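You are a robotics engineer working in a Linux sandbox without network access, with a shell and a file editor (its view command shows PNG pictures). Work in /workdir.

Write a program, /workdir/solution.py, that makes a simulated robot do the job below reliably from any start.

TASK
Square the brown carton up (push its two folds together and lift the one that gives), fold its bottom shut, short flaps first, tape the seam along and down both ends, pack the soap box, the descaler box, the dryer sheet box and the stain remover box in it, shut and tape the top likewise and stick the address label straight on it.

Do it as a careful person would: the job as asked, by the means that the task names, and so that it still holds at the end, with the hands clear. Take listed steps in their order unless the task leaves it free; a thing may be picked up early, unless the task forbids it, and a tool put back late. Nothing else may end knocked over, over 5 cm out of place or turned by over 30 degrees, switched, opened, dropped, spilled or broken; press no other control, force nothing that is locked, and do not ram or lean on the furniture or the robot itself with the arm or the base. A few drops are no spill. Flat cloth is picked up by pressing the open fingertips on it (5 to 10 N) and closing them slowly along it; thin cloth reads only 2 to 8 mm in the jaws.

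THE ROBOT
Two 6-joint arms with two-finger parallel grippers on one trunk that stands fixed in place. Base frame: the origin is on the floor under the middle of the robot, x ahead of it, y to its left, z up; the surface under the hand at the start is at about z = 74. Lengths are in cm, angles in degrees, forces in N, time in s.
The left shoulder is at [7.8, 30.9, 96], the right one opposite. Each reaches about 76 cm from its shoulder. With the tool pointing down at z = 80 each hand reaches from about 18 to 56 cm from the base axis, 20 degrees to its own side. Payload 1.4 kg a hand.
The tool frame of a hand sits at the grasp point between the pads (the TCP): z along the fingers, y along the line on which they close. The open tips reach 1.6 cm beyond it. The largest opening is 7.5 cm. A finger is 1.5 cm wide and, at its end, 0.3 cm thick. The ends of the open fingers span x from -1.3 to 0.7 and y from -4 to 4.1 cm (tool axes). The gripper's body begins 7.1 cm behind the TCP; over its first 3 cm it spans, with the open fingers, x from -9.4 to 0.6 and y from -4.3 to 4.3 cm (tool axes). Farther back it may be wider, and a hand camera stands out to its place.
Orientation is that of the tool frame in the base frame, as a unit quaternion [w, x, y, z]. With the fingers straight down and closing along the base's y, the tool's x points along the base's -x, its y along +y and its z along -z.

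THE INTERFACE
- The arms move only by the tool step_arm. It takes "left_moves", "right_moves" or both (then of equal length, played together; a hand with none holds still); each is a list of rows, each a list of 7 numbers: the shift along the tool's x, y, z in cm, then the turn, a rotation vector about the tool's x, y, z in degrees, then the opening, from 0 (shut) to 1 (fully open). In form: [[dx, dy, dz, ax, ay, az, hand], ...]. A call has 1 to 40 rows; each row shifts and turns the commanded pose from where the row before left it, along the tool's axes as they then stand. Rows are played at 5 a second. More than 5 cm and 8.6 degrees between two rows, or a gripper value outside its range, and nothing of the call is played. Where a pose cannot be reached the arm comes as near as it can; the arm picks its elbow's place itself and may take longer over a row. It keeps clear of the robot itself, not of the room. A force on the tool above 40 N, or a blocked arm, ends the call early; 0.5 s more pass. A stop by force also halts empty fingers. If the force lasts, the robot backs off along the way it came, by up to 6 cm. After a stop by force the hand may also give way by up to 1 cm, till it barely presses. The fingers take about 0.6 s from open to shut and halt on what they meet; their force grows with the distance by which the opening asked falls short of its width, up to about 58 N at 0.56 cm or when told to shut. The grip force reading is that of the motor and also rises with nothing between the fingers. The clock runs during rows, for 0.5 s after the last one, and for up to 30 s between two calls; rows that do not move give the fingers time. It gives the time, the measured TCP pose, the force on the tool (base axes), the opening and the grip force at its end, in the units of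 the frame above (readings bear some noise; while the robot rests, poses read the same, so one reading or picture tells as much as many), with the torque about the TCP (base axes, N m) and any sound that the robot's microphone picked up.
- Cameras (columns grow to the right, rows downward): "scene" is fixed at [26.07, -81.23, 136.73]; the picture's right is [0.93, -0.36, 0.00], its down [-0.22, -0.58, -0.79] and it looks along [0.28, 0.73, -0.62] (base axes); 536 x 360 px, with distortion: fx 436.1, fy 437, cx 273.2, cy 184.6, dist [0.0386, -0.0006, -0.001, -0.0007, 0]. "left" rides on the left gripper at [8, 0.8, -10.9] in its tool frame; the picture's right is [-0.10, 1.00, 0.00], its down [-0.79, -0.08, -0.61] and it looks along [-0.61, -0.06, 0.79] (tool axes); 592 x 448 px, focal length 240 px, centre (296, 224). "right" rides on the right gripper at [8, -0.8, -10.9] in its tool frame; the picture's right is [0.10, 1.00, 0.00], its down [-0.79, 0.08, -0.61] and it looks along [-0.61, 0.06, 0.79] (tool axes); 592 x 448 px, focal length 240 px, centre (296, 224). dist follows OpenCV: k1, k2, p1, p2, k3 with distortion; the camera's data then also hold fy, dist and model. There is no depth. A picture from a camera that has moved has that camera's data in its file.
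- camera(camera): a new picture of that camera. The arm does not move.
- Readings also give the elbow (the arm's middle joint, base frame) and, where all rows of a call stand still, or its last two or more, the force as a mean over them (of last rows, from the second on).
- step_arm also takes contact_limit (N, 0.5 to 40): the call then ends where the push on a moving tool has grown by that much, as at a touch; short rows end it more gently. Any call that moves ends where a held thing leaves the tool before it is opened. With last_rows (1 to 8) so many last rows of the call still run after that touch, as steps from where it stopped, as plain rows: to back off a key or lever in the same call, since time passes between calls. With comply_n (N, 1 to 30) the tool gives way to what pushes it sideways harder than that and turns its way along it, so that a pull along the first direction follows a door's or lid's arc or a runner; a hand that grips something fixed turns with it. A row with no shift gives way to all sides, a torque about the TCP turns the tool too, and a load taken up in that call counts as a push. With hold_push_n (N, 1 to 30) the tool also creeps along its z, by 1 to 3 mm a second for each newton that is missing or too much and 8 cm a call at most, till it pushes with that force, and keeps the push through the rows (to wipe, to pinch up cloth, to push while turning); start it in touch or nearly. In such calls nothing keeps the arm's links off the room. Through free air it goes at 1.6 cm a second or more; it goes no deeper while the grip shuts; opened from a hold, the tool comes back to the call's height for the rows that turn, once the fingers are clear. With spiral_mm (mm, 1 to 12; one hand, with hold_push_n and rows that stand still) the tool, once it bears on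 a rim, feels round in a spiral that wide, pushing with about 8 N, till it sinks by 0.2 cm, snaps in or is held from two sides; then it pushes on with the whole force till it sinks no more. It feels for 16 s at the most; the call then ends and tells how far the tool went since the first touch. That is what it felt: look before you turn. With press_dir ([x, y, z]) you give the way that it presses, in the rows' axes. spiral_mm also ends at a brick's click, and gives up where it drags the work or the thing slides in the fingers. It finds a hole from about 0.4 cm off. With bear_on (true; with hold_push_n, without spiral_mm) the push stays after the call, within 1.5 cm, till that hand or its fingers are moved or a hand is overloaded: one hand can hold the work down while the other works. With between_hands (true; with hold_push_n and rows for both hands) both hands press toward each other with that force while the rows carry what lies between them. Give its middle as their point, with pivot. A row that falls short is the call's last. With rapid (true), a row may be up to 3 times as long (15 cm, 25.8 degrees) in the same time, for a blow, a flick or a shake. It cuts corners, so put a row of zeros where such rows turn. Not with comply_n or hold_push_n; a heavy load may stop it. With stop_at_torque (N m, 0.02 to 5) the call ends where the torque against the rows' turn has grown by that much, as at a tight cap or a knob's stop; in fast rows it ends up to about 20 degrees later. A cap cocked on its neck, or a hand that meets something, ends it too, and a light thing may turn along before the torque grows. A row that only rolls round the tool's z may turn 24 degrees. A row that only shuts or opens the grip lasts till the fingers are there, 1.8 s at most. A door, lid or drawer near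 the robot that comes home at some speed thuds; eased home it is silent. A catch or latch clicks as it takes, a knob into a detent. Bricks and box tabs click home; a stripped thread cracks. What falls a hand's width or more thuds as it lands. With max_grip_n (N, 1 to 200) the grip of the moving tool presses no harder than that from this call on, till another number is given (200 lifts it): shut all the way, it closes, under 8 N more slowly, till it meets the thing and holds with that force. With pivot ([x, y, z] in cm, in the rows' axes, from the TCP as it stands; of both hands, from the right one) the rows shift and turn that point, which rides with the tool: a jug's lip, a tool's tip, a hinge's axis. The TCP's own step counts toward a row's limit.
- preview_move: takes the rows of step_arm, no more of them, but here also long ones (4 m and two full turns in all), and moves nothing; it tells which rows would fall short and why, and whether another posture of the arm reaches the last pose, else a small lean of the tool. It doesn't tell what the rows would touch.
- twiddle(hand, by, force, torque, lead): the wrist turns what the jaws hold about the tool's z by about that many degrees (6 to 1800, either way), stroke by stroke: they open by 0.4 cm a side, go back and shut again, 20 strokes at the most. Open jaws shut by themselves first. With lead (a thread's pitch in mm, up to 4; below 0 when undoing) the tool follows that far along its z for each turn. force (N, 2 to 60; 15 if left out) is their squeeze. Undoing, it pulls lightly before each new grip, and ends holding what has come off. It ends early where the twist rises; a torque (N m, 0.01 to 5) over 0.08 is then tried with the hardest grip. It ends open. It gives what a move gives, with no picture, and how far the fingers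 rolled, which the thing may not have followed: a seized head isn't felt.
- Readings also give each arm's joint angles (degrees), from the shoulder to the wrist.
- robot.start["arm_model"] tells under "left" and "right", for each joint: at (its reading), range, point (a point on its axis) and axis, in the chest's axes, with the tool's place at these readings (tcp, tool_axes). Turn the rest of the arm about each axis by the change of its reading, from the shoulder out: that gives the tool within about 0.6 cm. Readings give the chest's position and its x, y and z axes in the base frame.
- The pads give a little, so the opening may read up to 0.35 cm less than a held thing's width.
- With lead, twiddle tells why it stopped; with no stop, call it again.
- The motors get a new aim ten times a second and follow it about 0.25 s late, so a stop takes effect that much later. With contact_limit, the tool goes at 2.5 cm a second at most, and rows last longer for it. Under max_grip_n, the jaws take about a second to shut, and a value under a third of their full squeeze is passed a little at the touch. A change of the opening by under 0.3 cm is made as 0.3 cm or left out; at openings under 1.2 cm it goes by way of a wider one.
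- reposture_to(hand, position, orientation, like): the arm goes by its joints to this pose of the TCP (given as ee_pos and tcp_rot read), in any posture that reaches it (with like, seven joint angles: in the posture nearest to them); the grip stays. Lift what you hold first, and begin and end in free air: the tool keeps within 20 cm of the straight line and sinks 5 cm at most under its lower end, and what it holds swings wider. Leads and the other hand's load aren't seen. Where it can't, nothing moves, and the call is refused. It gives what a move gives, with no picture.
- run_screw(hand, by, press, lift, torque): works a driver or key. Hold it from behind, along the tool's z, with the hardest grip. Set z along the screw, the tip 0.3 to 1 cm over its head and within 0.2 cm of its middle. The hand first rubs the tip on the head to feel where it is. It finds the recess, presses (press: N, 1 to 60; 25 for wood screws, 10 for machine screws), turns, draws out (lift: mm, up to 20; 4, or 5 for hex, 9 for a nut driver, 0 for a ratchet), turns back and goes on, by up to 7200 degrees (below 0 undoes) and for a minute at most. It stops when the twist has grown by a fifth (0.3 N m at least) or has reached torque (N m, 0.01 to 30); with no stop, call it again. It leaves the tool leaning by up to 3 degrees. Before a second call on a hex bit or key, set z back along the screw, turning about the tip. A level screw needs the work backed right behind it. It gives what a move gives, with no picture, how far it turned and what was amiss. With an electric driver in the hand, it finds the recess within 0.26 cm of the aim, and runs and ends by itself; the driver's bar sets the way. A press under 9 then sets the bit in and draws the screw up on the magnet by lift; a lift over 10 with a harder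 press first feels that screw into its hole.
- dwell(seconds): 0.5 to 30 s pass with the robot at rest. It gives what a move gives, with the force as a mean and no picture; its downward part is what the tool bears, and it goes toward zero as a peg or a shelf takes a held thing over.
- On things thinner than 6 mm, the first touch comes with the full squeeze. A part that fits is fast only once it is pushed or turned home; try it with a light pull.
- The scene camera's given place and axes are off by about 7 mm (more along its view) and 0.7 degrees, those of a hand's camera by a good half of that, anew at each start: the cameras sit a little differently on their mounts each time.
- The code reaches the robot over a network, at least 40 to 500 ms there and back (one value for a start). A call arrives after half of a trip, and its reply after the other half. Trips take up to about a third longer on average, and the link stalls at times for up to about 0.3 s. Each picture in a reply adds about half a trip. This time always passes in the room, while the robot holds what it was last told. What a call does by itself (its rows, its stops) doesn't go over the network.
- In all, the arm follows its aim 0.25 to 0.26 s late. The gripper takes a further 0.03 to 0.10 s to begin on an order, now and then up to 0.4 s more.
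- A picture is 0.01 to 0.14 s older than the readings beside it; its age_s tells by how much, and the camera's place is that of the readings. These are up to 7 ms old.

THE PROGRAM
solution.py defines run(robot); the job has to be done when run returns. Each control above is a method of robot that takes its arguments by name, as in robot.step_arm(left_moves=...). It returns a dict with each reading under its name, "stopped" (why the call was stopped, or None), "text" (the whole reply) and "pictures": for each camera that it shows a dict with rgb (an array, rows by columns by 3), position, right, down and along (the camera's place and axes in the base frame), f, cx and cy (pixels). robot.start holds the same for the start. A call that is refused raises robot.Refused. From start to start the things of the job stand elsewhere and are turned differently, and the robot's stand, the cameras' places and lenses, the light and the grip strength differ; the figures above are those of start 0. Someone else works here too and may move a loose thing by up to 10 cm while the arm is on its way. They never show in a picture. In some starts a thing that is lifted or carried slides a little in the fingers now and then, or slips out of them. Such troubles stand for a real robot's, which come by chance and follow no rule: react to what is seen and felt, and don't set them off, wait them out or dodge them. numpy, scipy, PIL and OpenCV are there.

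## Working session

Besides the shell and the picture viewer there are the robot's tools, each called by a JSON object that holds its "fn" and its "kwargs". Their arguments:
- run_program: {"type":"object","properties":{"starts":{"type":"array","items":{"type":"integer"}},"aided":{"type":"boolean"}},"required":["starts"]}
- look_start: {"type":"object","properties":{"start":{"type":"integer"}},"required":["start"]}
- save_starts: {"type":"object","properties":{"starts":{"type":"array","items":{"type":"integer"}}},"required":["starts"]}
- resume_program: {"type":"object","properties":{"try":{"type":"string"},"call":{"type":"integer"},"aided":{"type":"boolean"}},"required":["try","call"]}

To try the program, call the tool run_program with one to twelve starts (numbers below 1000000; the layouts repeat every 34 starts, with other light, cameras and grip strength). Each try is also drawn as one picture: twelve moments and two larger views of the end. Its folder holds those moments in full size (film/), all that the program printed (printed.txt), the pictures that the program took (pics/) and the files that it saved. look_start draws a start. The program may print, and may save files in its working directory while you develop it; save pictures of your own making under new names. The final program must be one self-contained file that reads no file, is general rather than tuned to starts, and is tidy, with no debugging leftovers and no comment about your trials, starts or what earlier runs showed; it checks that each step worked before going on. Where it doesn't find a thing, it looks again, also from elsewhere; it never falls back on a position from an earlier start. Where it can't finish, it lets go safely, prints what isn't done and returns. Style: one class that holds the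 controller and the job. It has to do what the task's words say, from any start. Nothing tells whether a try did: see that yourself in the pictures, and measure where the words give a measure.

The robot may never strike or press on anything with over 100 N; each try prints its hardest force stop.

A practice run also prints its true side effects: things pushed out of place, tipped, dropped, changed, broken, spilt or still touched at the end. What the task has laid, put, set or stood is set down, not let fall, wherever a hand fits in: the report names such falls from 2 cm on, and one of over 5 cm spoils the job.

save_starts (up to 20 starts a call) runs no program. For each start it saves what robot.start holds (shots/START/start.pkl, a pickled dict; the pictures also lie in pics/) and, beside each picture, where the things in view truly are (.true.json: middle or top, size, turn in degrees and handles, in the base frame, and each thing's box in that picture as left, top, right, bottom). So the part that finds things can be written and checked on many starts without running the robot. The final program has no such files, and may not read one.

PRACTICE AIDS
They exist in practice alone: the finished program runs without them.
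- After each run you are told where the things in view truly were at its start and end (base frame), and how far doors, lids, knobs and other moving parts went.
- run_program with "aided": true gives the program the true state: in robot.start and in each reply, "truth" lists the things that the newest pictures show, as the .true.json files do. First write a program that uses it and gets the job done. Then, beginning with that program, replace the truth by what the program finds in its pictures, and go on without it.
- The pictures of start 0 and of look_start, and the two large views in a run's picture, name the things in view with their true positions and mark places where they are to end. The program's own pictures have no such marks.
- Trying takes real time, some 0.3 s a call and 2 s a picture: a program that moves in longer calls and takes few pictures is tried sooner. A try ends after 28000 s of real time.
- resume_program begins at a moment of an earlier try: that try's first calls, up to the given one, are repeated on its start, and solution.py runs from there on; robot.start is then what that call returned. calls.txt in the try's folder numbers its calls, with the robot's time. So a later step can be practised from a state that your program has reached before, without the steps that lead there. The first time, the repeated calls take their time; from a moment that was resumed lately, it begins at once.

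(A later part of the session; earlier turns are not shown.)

```bash
cd /workdir; ls; wc -l src/*.py dev/*.py; cat solution.py
```

```text
dev
pics
runs
shots
solution.py
src
start0
tmp
tools_mont.py
   131 src/a_base.py
    33 src/b_things.py
   173 src/b_vision.py
   141 src/c_control.py
   116 src/d_vision.py
   784 src/e_job.py
     3 dev/build.py
    24 dev/chroma.py
    27 dev/chroma2.py
   189 dev/ctl.py
    23 dev/ctl0.py
    19 dev/dry.py
    22 dev/exp_flaps.py
    40 dev/exp_tape1.py
    25 dev/exp_tape2.py
    26 dev/exp_tape3.py
    33 dev/fast.py
    42 dev/fitcol.py
    26 dev/flipkin.py
    35 dev/hand.py
   209 dev/harness.py
  1378 dev/job.py
    62 dev/kin.py
    28 dev/layouts.py
     5 dev/mock.py
    18 dev/mont.py
    21 dev/rollerlog.py
    37 dev/tapekin.py
    47 dev/viz.py
    39 dev/vt.py
  3756 total
import sys; sys.path.insert(0,'/workdir/dev')
from harness import *
def run(robot):
    p=Dev(robot)
    stages(p,ALL)
```

```bash
cd /workdir; cat src/a_base.py src/b_things.py src/b_vision.py
```

```text
"""Set up a flat carton, tape its bottom, pack four boxes, tape its top and label it.

Lengths are in cm, angles in degrees and forces in N, all in the base frame.
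"""
import re
from types import SimpleNamespace

import cv2
import numpy as np
from scipy.linalg import block_diag
from scipy.spatial.transform import Rotation

X, Y, Z = np.eye(3)
ZERO = np.zeros(3)
LEFT, RIGHT = 'left', 'right'
OTHER = {LEFT: RIGHT, RIGHT: LEFT}
TABLE = 74.0


def vec(*values):
    return np.array(values, float)


def norm(v):
    return np.linalg.norm(v, axis=-1)


def sin(deg):
    return np.sin(np.radians(deg))


def cos(deg):
    return np.cos(np.radians(deg))


def heading(v):
    return np.degrees(np.arctan2(v[1], v[0]))


def wrap(deg, period=360):
    return (deg + period / 2) % period - period / 2


def spin(rotvec):
    return cv2.Rodrigues(np.radians(np.asarray(rotvec, float)))[0]


def rot(axis, deg):
    return spin(axis * deg)


def turn_between(a, b):
    """Rotation vector from a to b, in the axes of a."""
    return np.degrees(Rotation.from_matrix(a.T @ b).as_rotvec())


def down(yaw=0, tilt=0, roll=0):
    """Tool pointing down, tilted towards the heading yaw; without roll the camera is behind."""
    return rot(Z, yaw) @ rot(Y, 180 - tilt) @ rot(Z, roll)


# The arms. Joints: yaw, shoulder, elbow, wrist pitch, wrist swing, roll.
MOUNT = {LEFT: vec(6, 30, 96), RIGHT: vec(6, -30, 96)}
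UPPER_ARM, FOREARM, ELBOW_OFFSET, WRIST = 26.4, 24.5, 6.0, 7.4
FLANGE = vec(4.4, 0, 16.62)
LOWEST, HIGHEST = vec(-148, -88, 25, -88, -88, -118), vec(148, 118, 175, 88, 88, 118)
STIFFNESS = vec(80, 80, 80, 10, 10, 10) * 100  # N cm per radian
TIP = vec(-0.3, 0, 1.6)
FINGER_BALLS = vec((-0.3, 0.2, 0.7, 1), (-0.9, 0.5, -1.5, 1.5), (-1.8, 0.9, -4, 2.3))
HAND_BALLS = vec((-2, 2.2, -8.3, 2.7), (-2, -2.2, -8.3, 2.7), (-7, 2.2, -8.3, 2.7), (-7, -2.2, -8.3, 2.7),
                 (-4.4, 0, -12.5, 3.5), (-4.4, 0, -16.6, 4), (1, 0, -11.6, 1.6), (4.5, 0, -11.6, 1.6),
                 (8.6, 0, -11.7, 2.4))
LINK_RADII = vec(4, 3.2, 4, 3.3, 3.3, 3.5, 4.5, 4, 4)
TRUNK = [(vec(0, 0, 88.3), np.eye(3), vec(15.3, 40, 1.2))] + [(p - 3 * Z, np.eye(3), vec(5, 5, 4.5)) for p in MOUNT.values()]


def forward(hand, joints):
    """TCP position, tool axes and points along the links, for one posture or many."""
    q = np.moveaxis(np.asarray(joints, float), -1, 0)
    s, c = sin(q), cos(q)
    outward = np.stack([c[0], s[0], 0 * s[0]], -1)

    def ray(angle):
        return sin(angle)[..., None] * outward + cos(angle)[..., None] * Z

    forearm, pitch = ray(q[1] + q[2]), q[1] + q[2] + q[3]
    shoulder = MOUNT[hand] + 2 * outward
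    elbow = shoulder + UPPER_ARM * ray(q[1])
    wrist = elbow + FOREARM * forearm + ELBOW_OFFSET * ray(q[1] + q[2] - 90)
    ahead, under, side = ray(pitch), ray(pitch + 90), np.stack([-s[0], c[0], 0 * s[0]], -1)
    swung = c[4, ..., None] * side + s[4, ..., None] * ahead
    axes = np.stack([c[5, ..., None] * under + s[5, ..., None] * swung, c[5, ..., None] * swung - s[5, ..., None] * under,
                     c[4, ..., None] * ahead - s[4, ..., None] * side], -1)
    links = ([wrist + 3.7 * ahead, wrist + WRIST * ahead - 5.3 * under] + [wrist - d * forearm for d in (0, 7, 14, 21)]
             + [shoulder + t * (elbow - shoulder) for t in (1, 0.7, 0.4)])
    return wrist + WRIST * ahead + axes @ FLANGE, axes, np.stack(links, -2)


def inverse(hand, tcp, axes):
    """Joint angles for a TCP pose, and how far they stay inside their limits."""
    w = tcp - axes @ FLANGE - MOUNT[hand]
    yaw = heading(w)
    m = rot(Z, -yaw) @ axes
    pitch = (heading((m[2, 2], m[0, 2])) + 90) % 360 - 90
    out, up = np.hypot(w[0], w[1]) - 2 - WRIST * sin(pitch), w[2] - WRIST * cos(pitch)
    span, lower = np.hypot(out, up), np.hypot(FOREARM, ELBOW_OFFSET)
    bend = np.degrees(np.arccos(np.clip((span**2 - UPPER_ARM**2 - lower**2) / (2 * UPPER_ARM * lower), -1, 1)))
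    shoulder = heading((up, out)) - heading((UPPER_ARM + lower * cos(bend), lower * sin(bend)))
    elbow = bend + heading((FOREARM, ELBOW_OFFSET))
    q = vec(yaw, shoulder, elbow, pitch - shoulder - elbow,
            -np.degrees(np.arcsin(np.clip(m[1, 2], -1, 1))), heading((m[1, 1], m[1, 0])))
    return q, min((q - LOWEST).min(), (HIGHEST - q).min()) - 5 * max(0, span - UPPER_ARM - lower)


def pushing(hand, p, axes, force, moment=ZERO, point=TIP, max_lag=30):
    """Aim at which the soft arm, with its point held at p, exerts this force and moment (N cm)."""
    q = inverse(hand, p - axes @ point, axes)[0]
    tcp, r, _ = forward(hand, np.vstack([q, q + np.degrees(1e-4) * np.eye(6)]))
    at = tcp + r @ point
    torque = ((at[1:] - at[0]) @ force + Rotation.from_matrix(r[1:] @ r[0].T).as_rotvec() @ moment) / 1e-4
    lag = np.degrees(torque / STIFFNESS)
    tcp, r, _ = forward(hand, q + lag * min(1, max_lag / max(np.abs(lag).max(), 1e-6)))
    return tcp + r @ point, r


def box_distance(points, *boxes):
    """Distance of each point from the nearest of the boxes (centre, axes, half size)."""
    centres, axes, halves = map(np.array, zip(*boxes))
    d = np.abs(np.swapaxes(axes, 1, 2) @ (points.reshape(-1, 3).T - centres[..., None])) - halves[..., None]
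    return (np.sqrt((np.maximum(d, 0)**2).sum(1)) + np.minimum(d.max(1), 0)).min(0).reshape(points.shape[:-1])


# The carton: u along its long side, v along its short side, w along the tube.
HALF_LONG, HALF_SHORT, HALF_HIGH, FLAP = 10.65, 7.6, 5.05, 7.4
SHORT_HINGE, LID = 4.7, 0.6  # short flaps' hinges above the middle; shut flaps' top above those hinges
FLAT = vec(36, 24.8, 0.9)
OPEN, SHUT = (0, 0, 0, 0), (90, 90, 90, 90)  # flap angles: left, right, far, near
FOLD_YAW, TAPE_YAW = 90, 128

BOXES = {'soap box': vec(8.2, 5.0, 3.2), 'descaler box': vec(8.0, 4.8, 4.2),
         'dryer sheet box': vec(8.5, 5.2, 3.6), 'stain remover box': vec(7.5, 4.0, 3.6)}

# The tape gun, from a point on its handle: x towards the head, z up while it lies.
ROLLER, ROLL, GUN_MASS_CENTRE = vec(23.5, -3.3, 0), vec(13.2, 2.55, 0), vec(12, 1, 0)
GUN_WEIGHT, GUN_HEIGHT = 4.5, 2.9
HANDLE, HUB = (vec(1.25, 0, 0), vec(7.2, 1.1, 1.4)), (2.45, 3.75)
GUN_PARTS = {'handle': HANDLE, 'roll': (ROLL, vec(5.2, 5.2, 2.9)), 'roller': (vec(21, -1.5, 0), vec(4, 3.2, 2.9))}
GUN_BALLS = vec((-5, 0, 0, 2), (-1, 0, 0, 2), (6, 0, 0, 2), (*ROLL, 5.8), (19, -1, 0, 3), (*ROLLER, 2.7))
GUN_GRIP = (vec(5.5, 0, -2), down(0, 20, 180))

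LABEL = vec(11.4, 7.6, 0.1)
LABEL_HEIGHT, LABEL_SIDE = 7.5, 2.9


def working_gun(yaw, lean):
    """Axes of the gun standing on its roller, its handle leaning towards the heading yaw."""
    return rot(Z, yaw) @ rot(Y, lean) @ np.column_stack([-Z, -X, Y])



PARKED = {LEFT: (vec(25, 48, 98), down(35, 10)), RIGHT: (vec(22, -55, 99), down(-55, 15))}
BOX_GRIP, FLOOR = 25, 0.8
GRID = vec(*[[(x, y, TABLE) for y in range(-72, 51)] for x in range(12, 91)])
FOOT = vec(*[(x, y, 0) for x in (-1, -0.5, 0, 0.5, 1) for y in (-1, 0, 1)])


# Colours as (hue, its spread, least saturation) of the logarithms of red and of blue over green.
COLOURS = {'carton': (-55, 19, 0.25), 'tape': (-58, 16, 0.75), 'gun': (-8, 17, 0.5), 'table': (145, 30, 0.12),
           'soap box': (-84, 11, 0.35), 'descaler box': (143, 25, 0.42),
           'dryer sheet box': (30, 20, 0.22), 'stain remover box': (-152, 25, 0.25)}
TABLE_TINT = vec(-0.16, 0.11)
CORNERS = vec(*[(x, y, z) for x in (-1, 1) for y in (-1, 1) for z in (-1, 1)])
RING = np.column_stack([cos(np.arange(0, 360, 24)), sin(np.arange(0, 360, 24)), np.zeros(15)])
FINGER = vec((0.6, 0, 1.6), (-1, 0, 1.6), (-1, 0.3, 1.6), (0.6, 0, -7.1), (0.6, 3, -5.8), (0.6, 3, -7.1), (-9, 0, -6.3))
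PALM = vec(-4.4, 0, -10) + CORNERS * vec(5, 4.6, 3.3)


def ramp(value, middle, width):
    return np.clip((value - middle) / width + 0.5, 0, 1)


def project(view, points, nudge=None):
    """Pixels of points; the nudge is how far the camera is turned about its pivot and shifted."""
    nudge = view.nudge if nudge is None else nudge
    local = ((points - view.pivot - nudge[3:]) @ spin(nudge[:3]) + view.pivot - view.position) @ view.axes
    xy = local[..., :2] / np.maximum(local[..., 2:], 0.5)
    return xy * (1 + view.bulge * np.minimum((xy**2).sum(-1, keepdims=True), 1)) * view.focal + view.middle


def sample(image, pixels):
    """The image's values at these pixels, zero outside of it."""
    flat = np.clip(pixels, -9, 2000).reshape(-1, 1, 2).astype(np.float32)
    parts = [cv2.remap(image, flat[i:i + 30000], None, cv2.INTER_LINEAR) for i in range(0, len(flat), 30000)]
    return np.concatenate(parts or [np.zeros(0)]).reshape(pixels.shape[:-1])


def cover(view, solids):
    """Mask of what these convex solids hide."""
    mask = np.zeros(view.light.shape, np.float32)
    for solid in solids:
        hull = cv2.convexHull(project(view, solid).astype(np.float32))
        cv2.fillConvexPoly(mask, np.round(hull * 8).astype(np.int32), 1, shift=3)
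    return mask


def share(view, colour):
    """How much each pixel has of this colour."""
    if colour == 'label':
        return ramp(view.light, 4.85, 0.3) * (1 - ramp(view.saturation, 0.12, 0.06))
    hue, spread, least = COLOURS[colour]
    return ramp(view.saturation, least, 0.35 * least) * (1 - ramp(np.abs(wrap(view.hue - hue)), spread, 8))


def evidence(view, colour):
    """Picture that is 1 on things of this colour, -1 on others and 0 where it cannot be told."""
    if colour not in view.evidence:
        own, coloured = share(view, colour), ramp(view.saturation, 0.27, 0.1)
        other = np.maximum(coloured, share(view, 'table'))
        if colour == 'label':
            other = 1
        elif colour not in BOXES:
            other = np.maximum(other, ramp(view.light, 4.4, 0.2))
        if colour == 'table':
            own = own * (1 - share(view, 'descaler box'))
        view.evidence[colour] = ((own - other * (1 - own)) * view.open * ramp(view.light, 2.6, 0.3)**(colour != 'label')).astype(np.float32)
    return view.evidence[colour]


def outline(view, solids, spacing=5):
    """Points on the silhouette of convex solids, as weights of their corners, and its outward normals."""
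    corners = np.vstack(solids)
    pixels, ahead = project(view, corners), (corners - view.position) @ view.axes[:, 2] > 2
    weights, normals, first = [np.zeros((0, len(corners)))], [np.zeros((0, 2))], 0
    for solid in solids:
        hull = first + cv2.convexHull(pixels[first:first + len(solid)].astype(np.float32), returnPoints=False)[:, 0]
        first += len(solid)
        for a, b in zip(hull, np.roll(hull, -1)):
            edge = pixels[b] - pixels[a]
            if ahead[a] and ahead[b] and norm(edge) > 2:
                count = int(np.clip(norm(edge) / spacing, 1, 30))
                t = (np.arange(count) + 0.5) / count
                weights.append(np.zeros((count, len(corners))))
                weights[-1][:, a], weights[-1][:, b] = 1 - t, t
                normals.append(np.tile(vec(edge[1], -edge[0]) / norm(edge), (count, 1)))
    weights, normals = np.vstack(weights), np.vstack(normals)
    outside = sample(cover(view, solids), project(view, weights @ corners) + 2.5 * normals) < 0.5
    return weights[outside], normals[outside]


def match_edges(view, colour, solids, reach):
    """For points of the silhouette that are in sight: weights, normals, where the edge was found and how plain it is."""
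    weights, normals = outline(view, solids)
    pixels, steps = project(view, weights @ np.vstack(solids)), np.arange(-reach - 3, reach + 3.1, 0.5)
    profiles = sample(evidence(view, colour), pixels[:, None] + normals[:, None] * steps[:, None])
    windows, taper = np.lib.stride_tricks.sliding_window_view(profiles, 13, axis=1), vec(1, 2, 3, 3, 3, 2) / 14
    inside, outside = windows[..., :6] @ taper, -windows[..., :6:-1] @ taper
    plain = np.minimum(inside, outside)
    best = (inside + outside + plain - 0.2 * np.abs(steps[6:-6]) / reach).argmax(1)
    seen = np.abs(profiles[:, 2 * reach - 1:2 * reach + 14]).mean(1) > 0.45
    plain = plain[np.arange(len(best)), best]
    keep = seen | (plain > 0.3)
    return weights[keep], normals[keep], (pixels + normals * steps[6 + best, None])[keep], plain[keep]


def search(view, colour, solids, shifts):
    """How well the solids, moved by each of the shifts, explain the picture."""
    weights, normals = outline(view, solids, 8)
    if len(weights) < 6:
        return np.zeros(len(shifts))
    points, picture = weights @ np.vstack(solids), cv2.blur(evidence(view, colour), (3, 3))
    pixels = project(view, points + shifts[:, None])
    margin = np.clip(0.9 * view.focal[0] / norm(points.mean(0) - view.position), 2.5, 7) * normals
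    inside, outside = sample(picture, pixels - margin), sample(picture, pixels + margin)
    return (inside - 0.7 * outside * np.maximum(inside, 0.3)).mean(1) / 1.7


def locate(views, colour, shape, guesses, leeway, radius):
    """Fit a shape to its outline in several pictures, each of whose cameras may be a little off.

    shape(values) gives convex solids; the first two values are its place, which is sought within the
    radius round each guess. Returns the values, their uncertainty and the share of the outline found.
    """
    steps = np.arange(-radius, radius + 0.1, 1 if radius < 9 else 1.5)
    shifts = vec(*[(x, y, 0) for x in steps for y in steps])
    near, best = (norm(shifts[:, None] - shifts) < 3.1), None
    for guess in guesses:
        scores = vec(*[search(view, colour, shape(guess), shifts) for view in views]) - 0.004 * norm(shifts)
        total = sum(np.where(near, np.maximum(score, 0), 0).max(1) + 0.2 * score for score in scores)
        if best is None or total.max() > best[0]:
            best = (total.max(), guess, total.argmax(), scores)
    _, start, index, scores = best
    own = [shifts[np.where(near[index], score, -9).argmax()] if score[near[index]].max() > 0.15 else shifts[index] for score in scores]
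    start = np.r_[start[:2] + shifts[index, :2], start[2:]]
    count = len(start)
    prior = np.r_[start, np.concatenate([view.nudge for view in views])]
    firmness = block_diag(np.diag(1 / vec(*leeway)**2), *[view.firmness for view in views])
    state, fitted = prior.copy(), [SimpleNamespace(**vars(view)) for view in views]
    for turn, reach in enumerate((7, 7, 5, 3, 3, 2)):
        solids = shape(state[:count])
        matches = [match_edges(view, colour, [solid + (shift - shifts[index]) * (turn == 0) for solid in solids], reach)
                   for view, shift in zip(fitted, own)]

        def misfit(values):
            corners = np.vstack(shape(values[:count]))
            return np.concatenate([((project(view, weights @ corners, nudge) - found) * normals).sum(1) for view, nudge,
                                   (weights, normals, found, _) in zip(views, values[count:].reshape(-1, 6), matches)])

        trust = np.concatenate([ramp(plain, 0.35, 0.3) / (1 + len(plain) / 25) for *_, plain in matches])
        errors = misfit(state)
        slopes = np.column_stack([(misfit(state + 0.01 * unit) - errors) / 0.01 for unit in np.eye(len(state))])
        step = 0 * state
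        for scale in ((30, 8, 3) if turn == 0 else (reach, reach / 2, reach / 2)):
            weighted = slopes.T * trust / (1 + ((errors + slopes @ step) / scale)**2)
            normal = weighted @ slopes + firmness
            step = np.linalg.solve(normal, firmness @ (prior - state) - weighted @ errors)
        state = state + step
        for view, nudge in zip(fitted, state[count:].reshape(-1, 6)):
            view.nudge = nudge
    plain = np.concatenate([plain for *_, plain in matches])
    covariance = np.linalg.inv(normal)
    return SimpleNamespace(values=state[:count], doubt=np.sqrt(np.diag(covariance))[:count], views=fitted, covariance=covariance,
                           found=((plain > 0.25) & (np.abs(errors + slopes @ step) < 1.8)).sum() / (len(plain) + 5))


def block(centre, axes, half):
    return centre + (CORNERS * half) @ axes.T


def lying(size, height=TABLE):
    """Shape of a block on the table, from its place and heading."""
    return lambda values: [block(vec(*values[:2], height + size[2] / 2), rot(Z, values[2]), size / 2)]


def gun_shape(values):
    """The tape gun's red parts: its handle and the hub of its roll."""
    origin, axes = vec(*values[:2], TABLE + GUN_HEIGHT), rot(Z, values[2])
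    return [block(origin + axes @ HANDLE[0], axes, HANDLE[1]), origin + axes @ (ROLL + HUB[0] * Z) + HUB[1] * RING]
```

```bash
cd /workdir; cat src/c_control.py src/d_vision.py
```

```text
class Packer:
    def __init__(self, robot):
        self.robot = robot
        self.reading = robot.start
        self.aim = {hand: (*self.pose(hand), 1.0) for hand in OTHER}
        self.load = {hand: np.zeros((0, 4)) for hand in OTHER}  # balls round what a hand holds
        self.obstacles = {}
        self.sizes = dict(BOXES)  # length, width and height as the boxes lie
        self.sounds = ''
        self.casts = {}
        self.random = np.random.default_rng(0)

    # ------------------------------------------------------------------ moving

    def pose(self, hand):
        w, x, y, z = self.reading[hand + '_tcp_rot']
        return vec(*self.reading[hand + '_ee_pos']), Rotation.from_quat([x, y, z, w]).as_matrix()

    def tip(self, hand, point=TIP):
        tcp, axes = self.pose(hand)
        return tcp + axes @ point

    def gap(self, hand):
        return self.reading[hand + '_finger_gap']

    def force(self, hand):
        return vec(*self.reading[hand + '_force'])

    def play(self, paths, **options):
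        """Play lists of (tcp, axes, opening), one entry a row. False if the robot ended early."""
        for first in range(0, len(next(iter(paths.values()))), 40):
            poses = {hand: [self.aim[hand]] + path[first:first + 40] for hand, path in paths.items()}
            rows = {hand + '_moves': [np.r_[a[1].T @ (b[0] - a[0]), turn_between(a[1], b[1]), np.clip(b[2], 0, 1)].tolist()
                                      for a, b in zip(way, way[1:])] for hand, way in poses.items()}
            self.reading = self.robot.step_arm(**rows, **options)
            self.sounds += ' ' + str(self.reading.get('heard', ''))
            ended = re.search(r'(?:stopped in|as far as the arm can:) row (\d+)', self.reading['text'])
            for hand, way in poses.items():
                self.aim[hand] = way[min(int(ended[1]), len(way) - 1) if ended else -1]
            if self.reading['stopped']:
                for hand in OTHER:
                    self.aim[hand] = (*self.pose(hand), self.aim[hand][2])
            if ended or self.reading['stopped']:
                return False
        return True

    def move(self, left=None, right=None, step=3, turn=7, wait=0, point=TIP, **options):
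        """Straight moves through waypoints (place of the point, axes, opening); None keeps a part."""
        ways = {hand: way if isinstance(way, list) else [way]
                for hand, way in ((LEFT, left), (RIGHT, right)) if way is not None}
        paths = {hand: [] for hand in ways}
        last = {hand: (self.aim[hand][0] + self.aim[hand][1] @ point, *self.aim[hand][1:]) for hand in ways}
        for index in range(max(map(len, ways.values()))):
            goal = {hand: [old if new is None else new
                           for new, old in zip((*way[min(index, len(way) - 1)], None, None), last[hand])]
                    for hand, way in ways.items()}
            turns = {hand: turn_between(last[hand][1], goal[hand][1]) for hand in ways}
            count = max(max(norm(goal[hand][0] - last[hand][0]) / step, norm(turns[hand]) / turn, 1) for hand in ways)
            for hand in ways:
                (p0, r0, g0), (p1, _, g1) = last[hand], goal[hand]
                for t in np.linspace(0, 1, int(np.ceil(count - 1e-6)) + 1)[1:]:
                    axes = r0 @ spin(turns[hand] * t)
                    paths[hand].append((p0 + (p1 - p0) * t - axes @ point, axes, g0 + (g1 - g0) * t))
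            last = goal
        return self.play({hand: path + path[-1:] * wait for hand, path in paths.items()}, **options)

    def grip(self, hand, opening, **options):
        return self.move(**{hand: (None, None, opening)}, wait=2, **options)

    def balls(self, hand, joints, opening):
        """Centres and radii of balls that cover the arm, the hand and its load."""
        fingers = FINGER_BALLS + vec(0, 3.75 * opening, 0, 0)
        tool = np.vstack([fingers, fingers * vec(1, -1, 1, 1), HAND_BALLS, self.load[hand]])
        tcp, axes, links = forward(hand, joints)
        centres = tcp[..., None, :] + tool[:, :3] @ np.swapaxes(axes, -1, -2)
        return np.concatenate([centres, links], -2), np.r_[tool[:, 3], LINK_RADII]

    def joints(self, hand):
        return inverse(hand, *self.aim[hand][:2])[0]

    def clearance(self, hand, joints, opening, ignore=()):
        """Distance of the arm in these postures from everything known."""
        centres, radii = self.balls(hand, joints, opening)
        room = np.full(centres.shape[:-1], 20.0)
        if 'arm' not in ignore:
            other, other_radii = self.balls(OTHER[hand], self.joints(OTHER[hand]), self.aim[OTHER[hand]][2])
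            flat = centres.reshape(-1, 3)
            squares = (flat**2).sum(1)[:, None] + (other**2).sum(1) - 2 * flat @ other.T
            room = (np.sqrt(np.maximum(squares, 0)) - other_radii).min(1).reshape(room.shape) - 1.5
        if 'table' not in ignore:
            room = np.minimum(room, centres[..., 2] - TABLE)
        room = np.minimum(room, box_distance(centres, *TRUNK, *[box for name, box in self.obstacles.items() if name not in ignore]))
        return (room - radii).min(-1)

    def route(self, hand, goal, opening):
        """Joint corners of a short way to the goal posture that keeps clear of things, or None."""
        start = self.joints(hand)
        weight = vec(1, 1, 1, 0.5, 0.4, 0.25)
        allowed = min(1.5, self.clearance(hand, np.array([start, goal]), opening).min() - 0.4)

        def rate(vias):
            ends = np.broadcast_to([start, goal], (len(vias), 2, 6))
            corners = np.concatenate([ends[:, :1], vias, ends[:, 1:]], 1)
            legs = np.diff(corners, axis=1)
            lengths = norm(legs * weight)
            samples = corners[:, :-1, None] + legs[:, :, None] * np.linspace(0, 1, 13)[1:, None]
            room = self.clearance(hand, samples.reshape(-1, 6), opening).reshape(samples.shape[:3])
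            nearness = (np.maximum(3.5 - room, 0).mean(2) * lengths).sum(1)
            worst = room.min((1, 2))
            return lengths.sum(1) + 3 * nearness + 150 * np.maximum(allowed - worst, 0), worst

        best = start + (goal - start) * vec(0.25, 0.5, 0.75)[:, None]
        (cost,), (worst,) = rate(best[None])
        for attempt in range(24):
            if worst > 3 or (attempt >= 8 and worst >= allowed):
                break
            spread = (20, 14, 10, 7, 5, 12, 4, 3)[attempt % 8] / weight
            noise = self.random.normal(size=(50, 3, 6)) * 0.5 + self.random.normal(size=(50, 1, 6)) * 0.7
            vias = np.clip(best + noise * spread * self.random.random((50, 3, 1)), LOWEST + 5, HIGHEST - 5)
            costs, worsts = rate(vias)
            i = costs.argmin()
            if costs[i] < cost:
                best, cost, worst = vias[i], costs[i], worsts[i]
        return np.vstack([start, best, goal]) if worst >= allowed else None

    def travel(self, hand, p, axes, opening=None, point=TIP, speed=1.0):
        """Go through free air to a pose, round whatever is in the way."""
        opening = self.aim[hand][2] if opening is None else opening
        goal, margin = inverse(hand, p - axes @ point, axes)
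        corners = self.route(hand, goal, max(opening, self.aim[hand][2])) if margin > 0 else None
        if corners is None:
            raise RuntimeError(f'the {hand} arm has no clear way to {np.round(p)}')
        fine = np.vstack([corners[0]] + [np.linspace(a, b, 40)[1:] for a, b in zip(corners, corners[1:])])
        tcp, r, _ = forward(hand, fine)
        turned = np.degrees(Rotation.from_matrix(np.swapaxes(r[:-1], 1, 2) @ r[1:]).magnitude())
        rows = np.r_[0, np.cumsum(np.maximum(norm(np.diff(tcp, axis=0)) / 4.2, turned / 7.8) / speed + 1e-6)]
        picks = np.linspace(0, rows[-1], int(rows[-1]) + 2)[1:]
        tcp, r, _ = forward(hand, np.column_stack([np.interp(picks, rows, joint) for joint in fine.T]))
        if not self.play({hand: [(*pose, opening) for pose in zip(tcp, r)]}):
            raise RuntimeError(f'the {hand} arm was stopped on its way')

    # ------------------------------------------------------------------ looking

    def view(self, camera, picture):
        """A picture with its colours, its camera and the part of it that the robot leaves open."""
        logs = np.log(cv2.GaussianBlur(np.asarray(picture['rgb'], np.float32), (0, 0), 0.7) + 6)
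        view = SimpleNamespace(
            camera=camera, light=logs.mean(-1), evidence={}, position=vec(*picture['position']),
            axes=np.column_stack([picture['right'], picture['down'], picture['along']]),
            focal=vec(picture['f'], picture.get('fy', picture['f'])), middle=vec(picture['cx'], picture['cy']) - 0.5,
            bulge=picture.get('dist', [0])[0], nudge=np.zeros(6))
        if camera == 'scene':
            view.pivot, view.firmness = view.position, np.diag(1 / vec(0.5, 0.5, 0.5, 0.6, 0.6, 0.6)**2)
        else:
            view.pivot, view.firmness = self.pose(camera)[0], np.diag(1 / vec(2.5, 2.5, 2.5, 0.35, 0.35, 0.35)**2)
        tint = logs[..., [0, 2]] - logs[..., 1:2]
        if camera not in self.casts:
            table = project(view, vec(*[(x, y, TABLE) for x in range(34, 63) for y in range(-55, 36)]))
            tints = np.column_stack([sample(np.ascontiguousarray(tint[..., i]), table) for i in (0, 1)])
            tints = tints[norm(tints - TABLE_TINT) < 0.11]
            if len(tints) > 300:
                self.casts[camera] = np.median(tints, 0) - TABLE_TINT
        tint = tint - self.casts.get(camera, 0)
        view.saturation, view.hue = norm(tint), heading(np.moveaxis(tint, -1, 0))
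        solids = []
        for hand in OTHER:
            tcp, axes = self.pose(hand)
            if hand == camera:
                finger = FINGER + Y * self.gap(hand) / 2
                solids += [tcp + part @ axes.T for part in (finger, finger * vec(1, -1, 1), PALM)]
                continue
            for centre, radius in zip(*self.balls(hand, inverse(hand, tcp, axes)[0], self.gap(hand) / 7.5)):
                if (centre - view.position) @ view.axes[:, 2] > radius:
                    solids.append(centre + (radius + 1) * RING @ view.axes.T)
        view.open = 1 - cv2.dilate(cover(view, solids), np.ones((9, 9)))
        return view

    def look(self, *cameras):
        return [self.view(camera, self.robot.camera(camera=camera)['pictures'][camera]) for camera in cameras]

    def go_and_look(self, hand, target, attempt=0, tilt=45, distance=22, height=101):
        """Bring a free hand to where its camera looks at the target; each attempt tries another side."""
        facing = heading(target - MOUNT[hand]) + (35 if hand == RIGHT else -15) * (1, 0.1, 1.7)[attempt % 3]
        options = [(0.05 * abs(turn) + 0.1 * abs(nearer),
                    (vec(*target[:2], height) - rot(Z, facing + turn) @ X * (distance - nearer), down(facing + turn, tilt - nearer)))
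                   for turn in range(-60, 61, 15) for nearer in (0, 6, -6, -12)]
        pose = self.choose(hand, options, lambda pose: [(*pose, 1)], room=3)
        if pose is not None and norm(self.tip(hand) - pose[0]) > 2:
            self.travel(hand, *pose, 1)

    def seek(self, views, colour, shapes, height, side, yaws):
        """Find a thing anywhere on the table: the best fit of its shapes round the patches of its colour."""
        def spread(view, colour, height, width):
            return cv2.GaussianBlur(np.maximum(sample(evidence(view, colour), project(view, GRID + Z * height)), 0), (0, 0), width)

        density = np.mean([spread(view, colour, height, side / 2.5) for view in views], 0) * self.on_table
        if colour == 'label':
            density = self.on_table * np.mean([np.sqrt(spread(view, colour, height, 2) * spread(view, 'feeder', height, 4)) for view in views], 0)
        fits = []
        for attempt in range(4):
            cell = np.unravel_index(density.argmax(), density.shape)
            if density[cell] < 0.02 or any(fit.found > 0.6 for fit in fits):
                break
            density = density * (norm(GRID - GRID[cell]) > side + 1)
            for variant, shape in enumerate(shapes):
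                fits.append(locate(views, colour, shape, [vec(*GRID[cell][:2], yaw) for yaw in yaws], (5, 5, 20), min(8, side)))
                fits[-1].variant = variant
        return max(fits, key=lambda fit: fit.found, default=None)

    def look_round(self, attempt=0):
        """Pictures of the whole table, from both hands and from the scene camera."""
        views = []
        for places in ({RIGHT: -45, LEFT: 3}, {LEFT: 28, RIGHT: -18}):
            for hand, y in places.items():
                y += (0, 7, -7)[attempt % 3]
                self.travel(hand, vec(29 + 4 * attempt, y, 102), down((y - MOUNT[hand][1]) / 4, 22), 1)
            views += self.look(LEFT, RIGHT, 'scene')
        return views

    def carton_shape(self, values):
        """Walls and flaps of the carton, from its place, heading, skew and the upper long flaps' angles."""
        x, y, yaw, skew, far, near = values
        axes = rot(Z, yaw - heading(self.axes[:, 0])) @ self.axes
        centre = vec(x, y, self.centre[2] if axes[2, 2] > 0.5 else TABLE + HALF_SHORT * cos(skew) + 0.2)
        across, plates = rot(Z, -skew) @ Y, []
        walls = [(X * HALF_LONG, across, HALF_SHORT, SHORT_HINGE), (-X * HALF_LONG, -across, HALF_SHORT, SHORT_HINGE),
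                 (-across * HALF_SHORT, X, HALF_LONG, HALF_HIGH), (across * HALF_SHORT, -X, HALF_LONG, HALF_HIGH)]
        for (middle, along, half, hinge), upper, lower in zip(walls, (*self.upper[:2], far, near), self.lower):
            inward = np.cross(Z, along)
            plates.append(block(middle, np.column_stack([along, inward, Z]), vec(half + 0.1, 0.18, hinge + 0.1)))
            for end, angle in ((1, upper), (-1, lower)):
                ray = inward * sin(angle) + end * Z * cos(angle)
                plates.append(block(middle + end * Z * hinge + ray * FLAP / 2, np.column_stack([along, np.cross(ray, along), ray]),
                                    vec(half - 0.25, 0.18, FLAP / 2)))
        return [centre + plate @ axes.T for plate in plates]

    def fit_carton(self, views, radius, skews):
        yaw = heading(self.axes[:, 0])
        guesses = [vec(*self.centre[:2], yaw + turn, self.skew + skew, *self.upper[2:])
                   for turn in ((0, -12, 12, -24, 24) if radius > 5 else (0,)) for skew in skews]
        slack = 12 if 10 < self.upper[2] < 80 else 3
        return locate(views, 'carton', self.carton_shape, guesses, (4, 4, 10, 2 if max(self.upper + self.lower) == 90 else 10, slack, slack), radius)

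    def see_carton(self, hands=(LEFT, RIGHT), skews=(0,)):
        for attempt in range(3):
            for hand in hands:
                self.go_and_look(hand, self.centre, attempt)
            views = self.look('scene', *hands)
            for radius in (4, 12):
                fit = self.fit_carton(views, radius, skews)
                if fit.found > 0.55:
                    x, y, yaw, skew = fit.values[:4]
                    height = self.centre[2] if self.axes[2, 2] > 0.5 else TABLE + HALF_SHORT * cos(skew) + 0.2
                    self.set_carton(vec(x, y, height), rot(Z, yaw - heading(self.axes[:, 0])) @ self.axes, skew)
                    return fit
        raise RuntimeError('the carton is not standing as it should')
```

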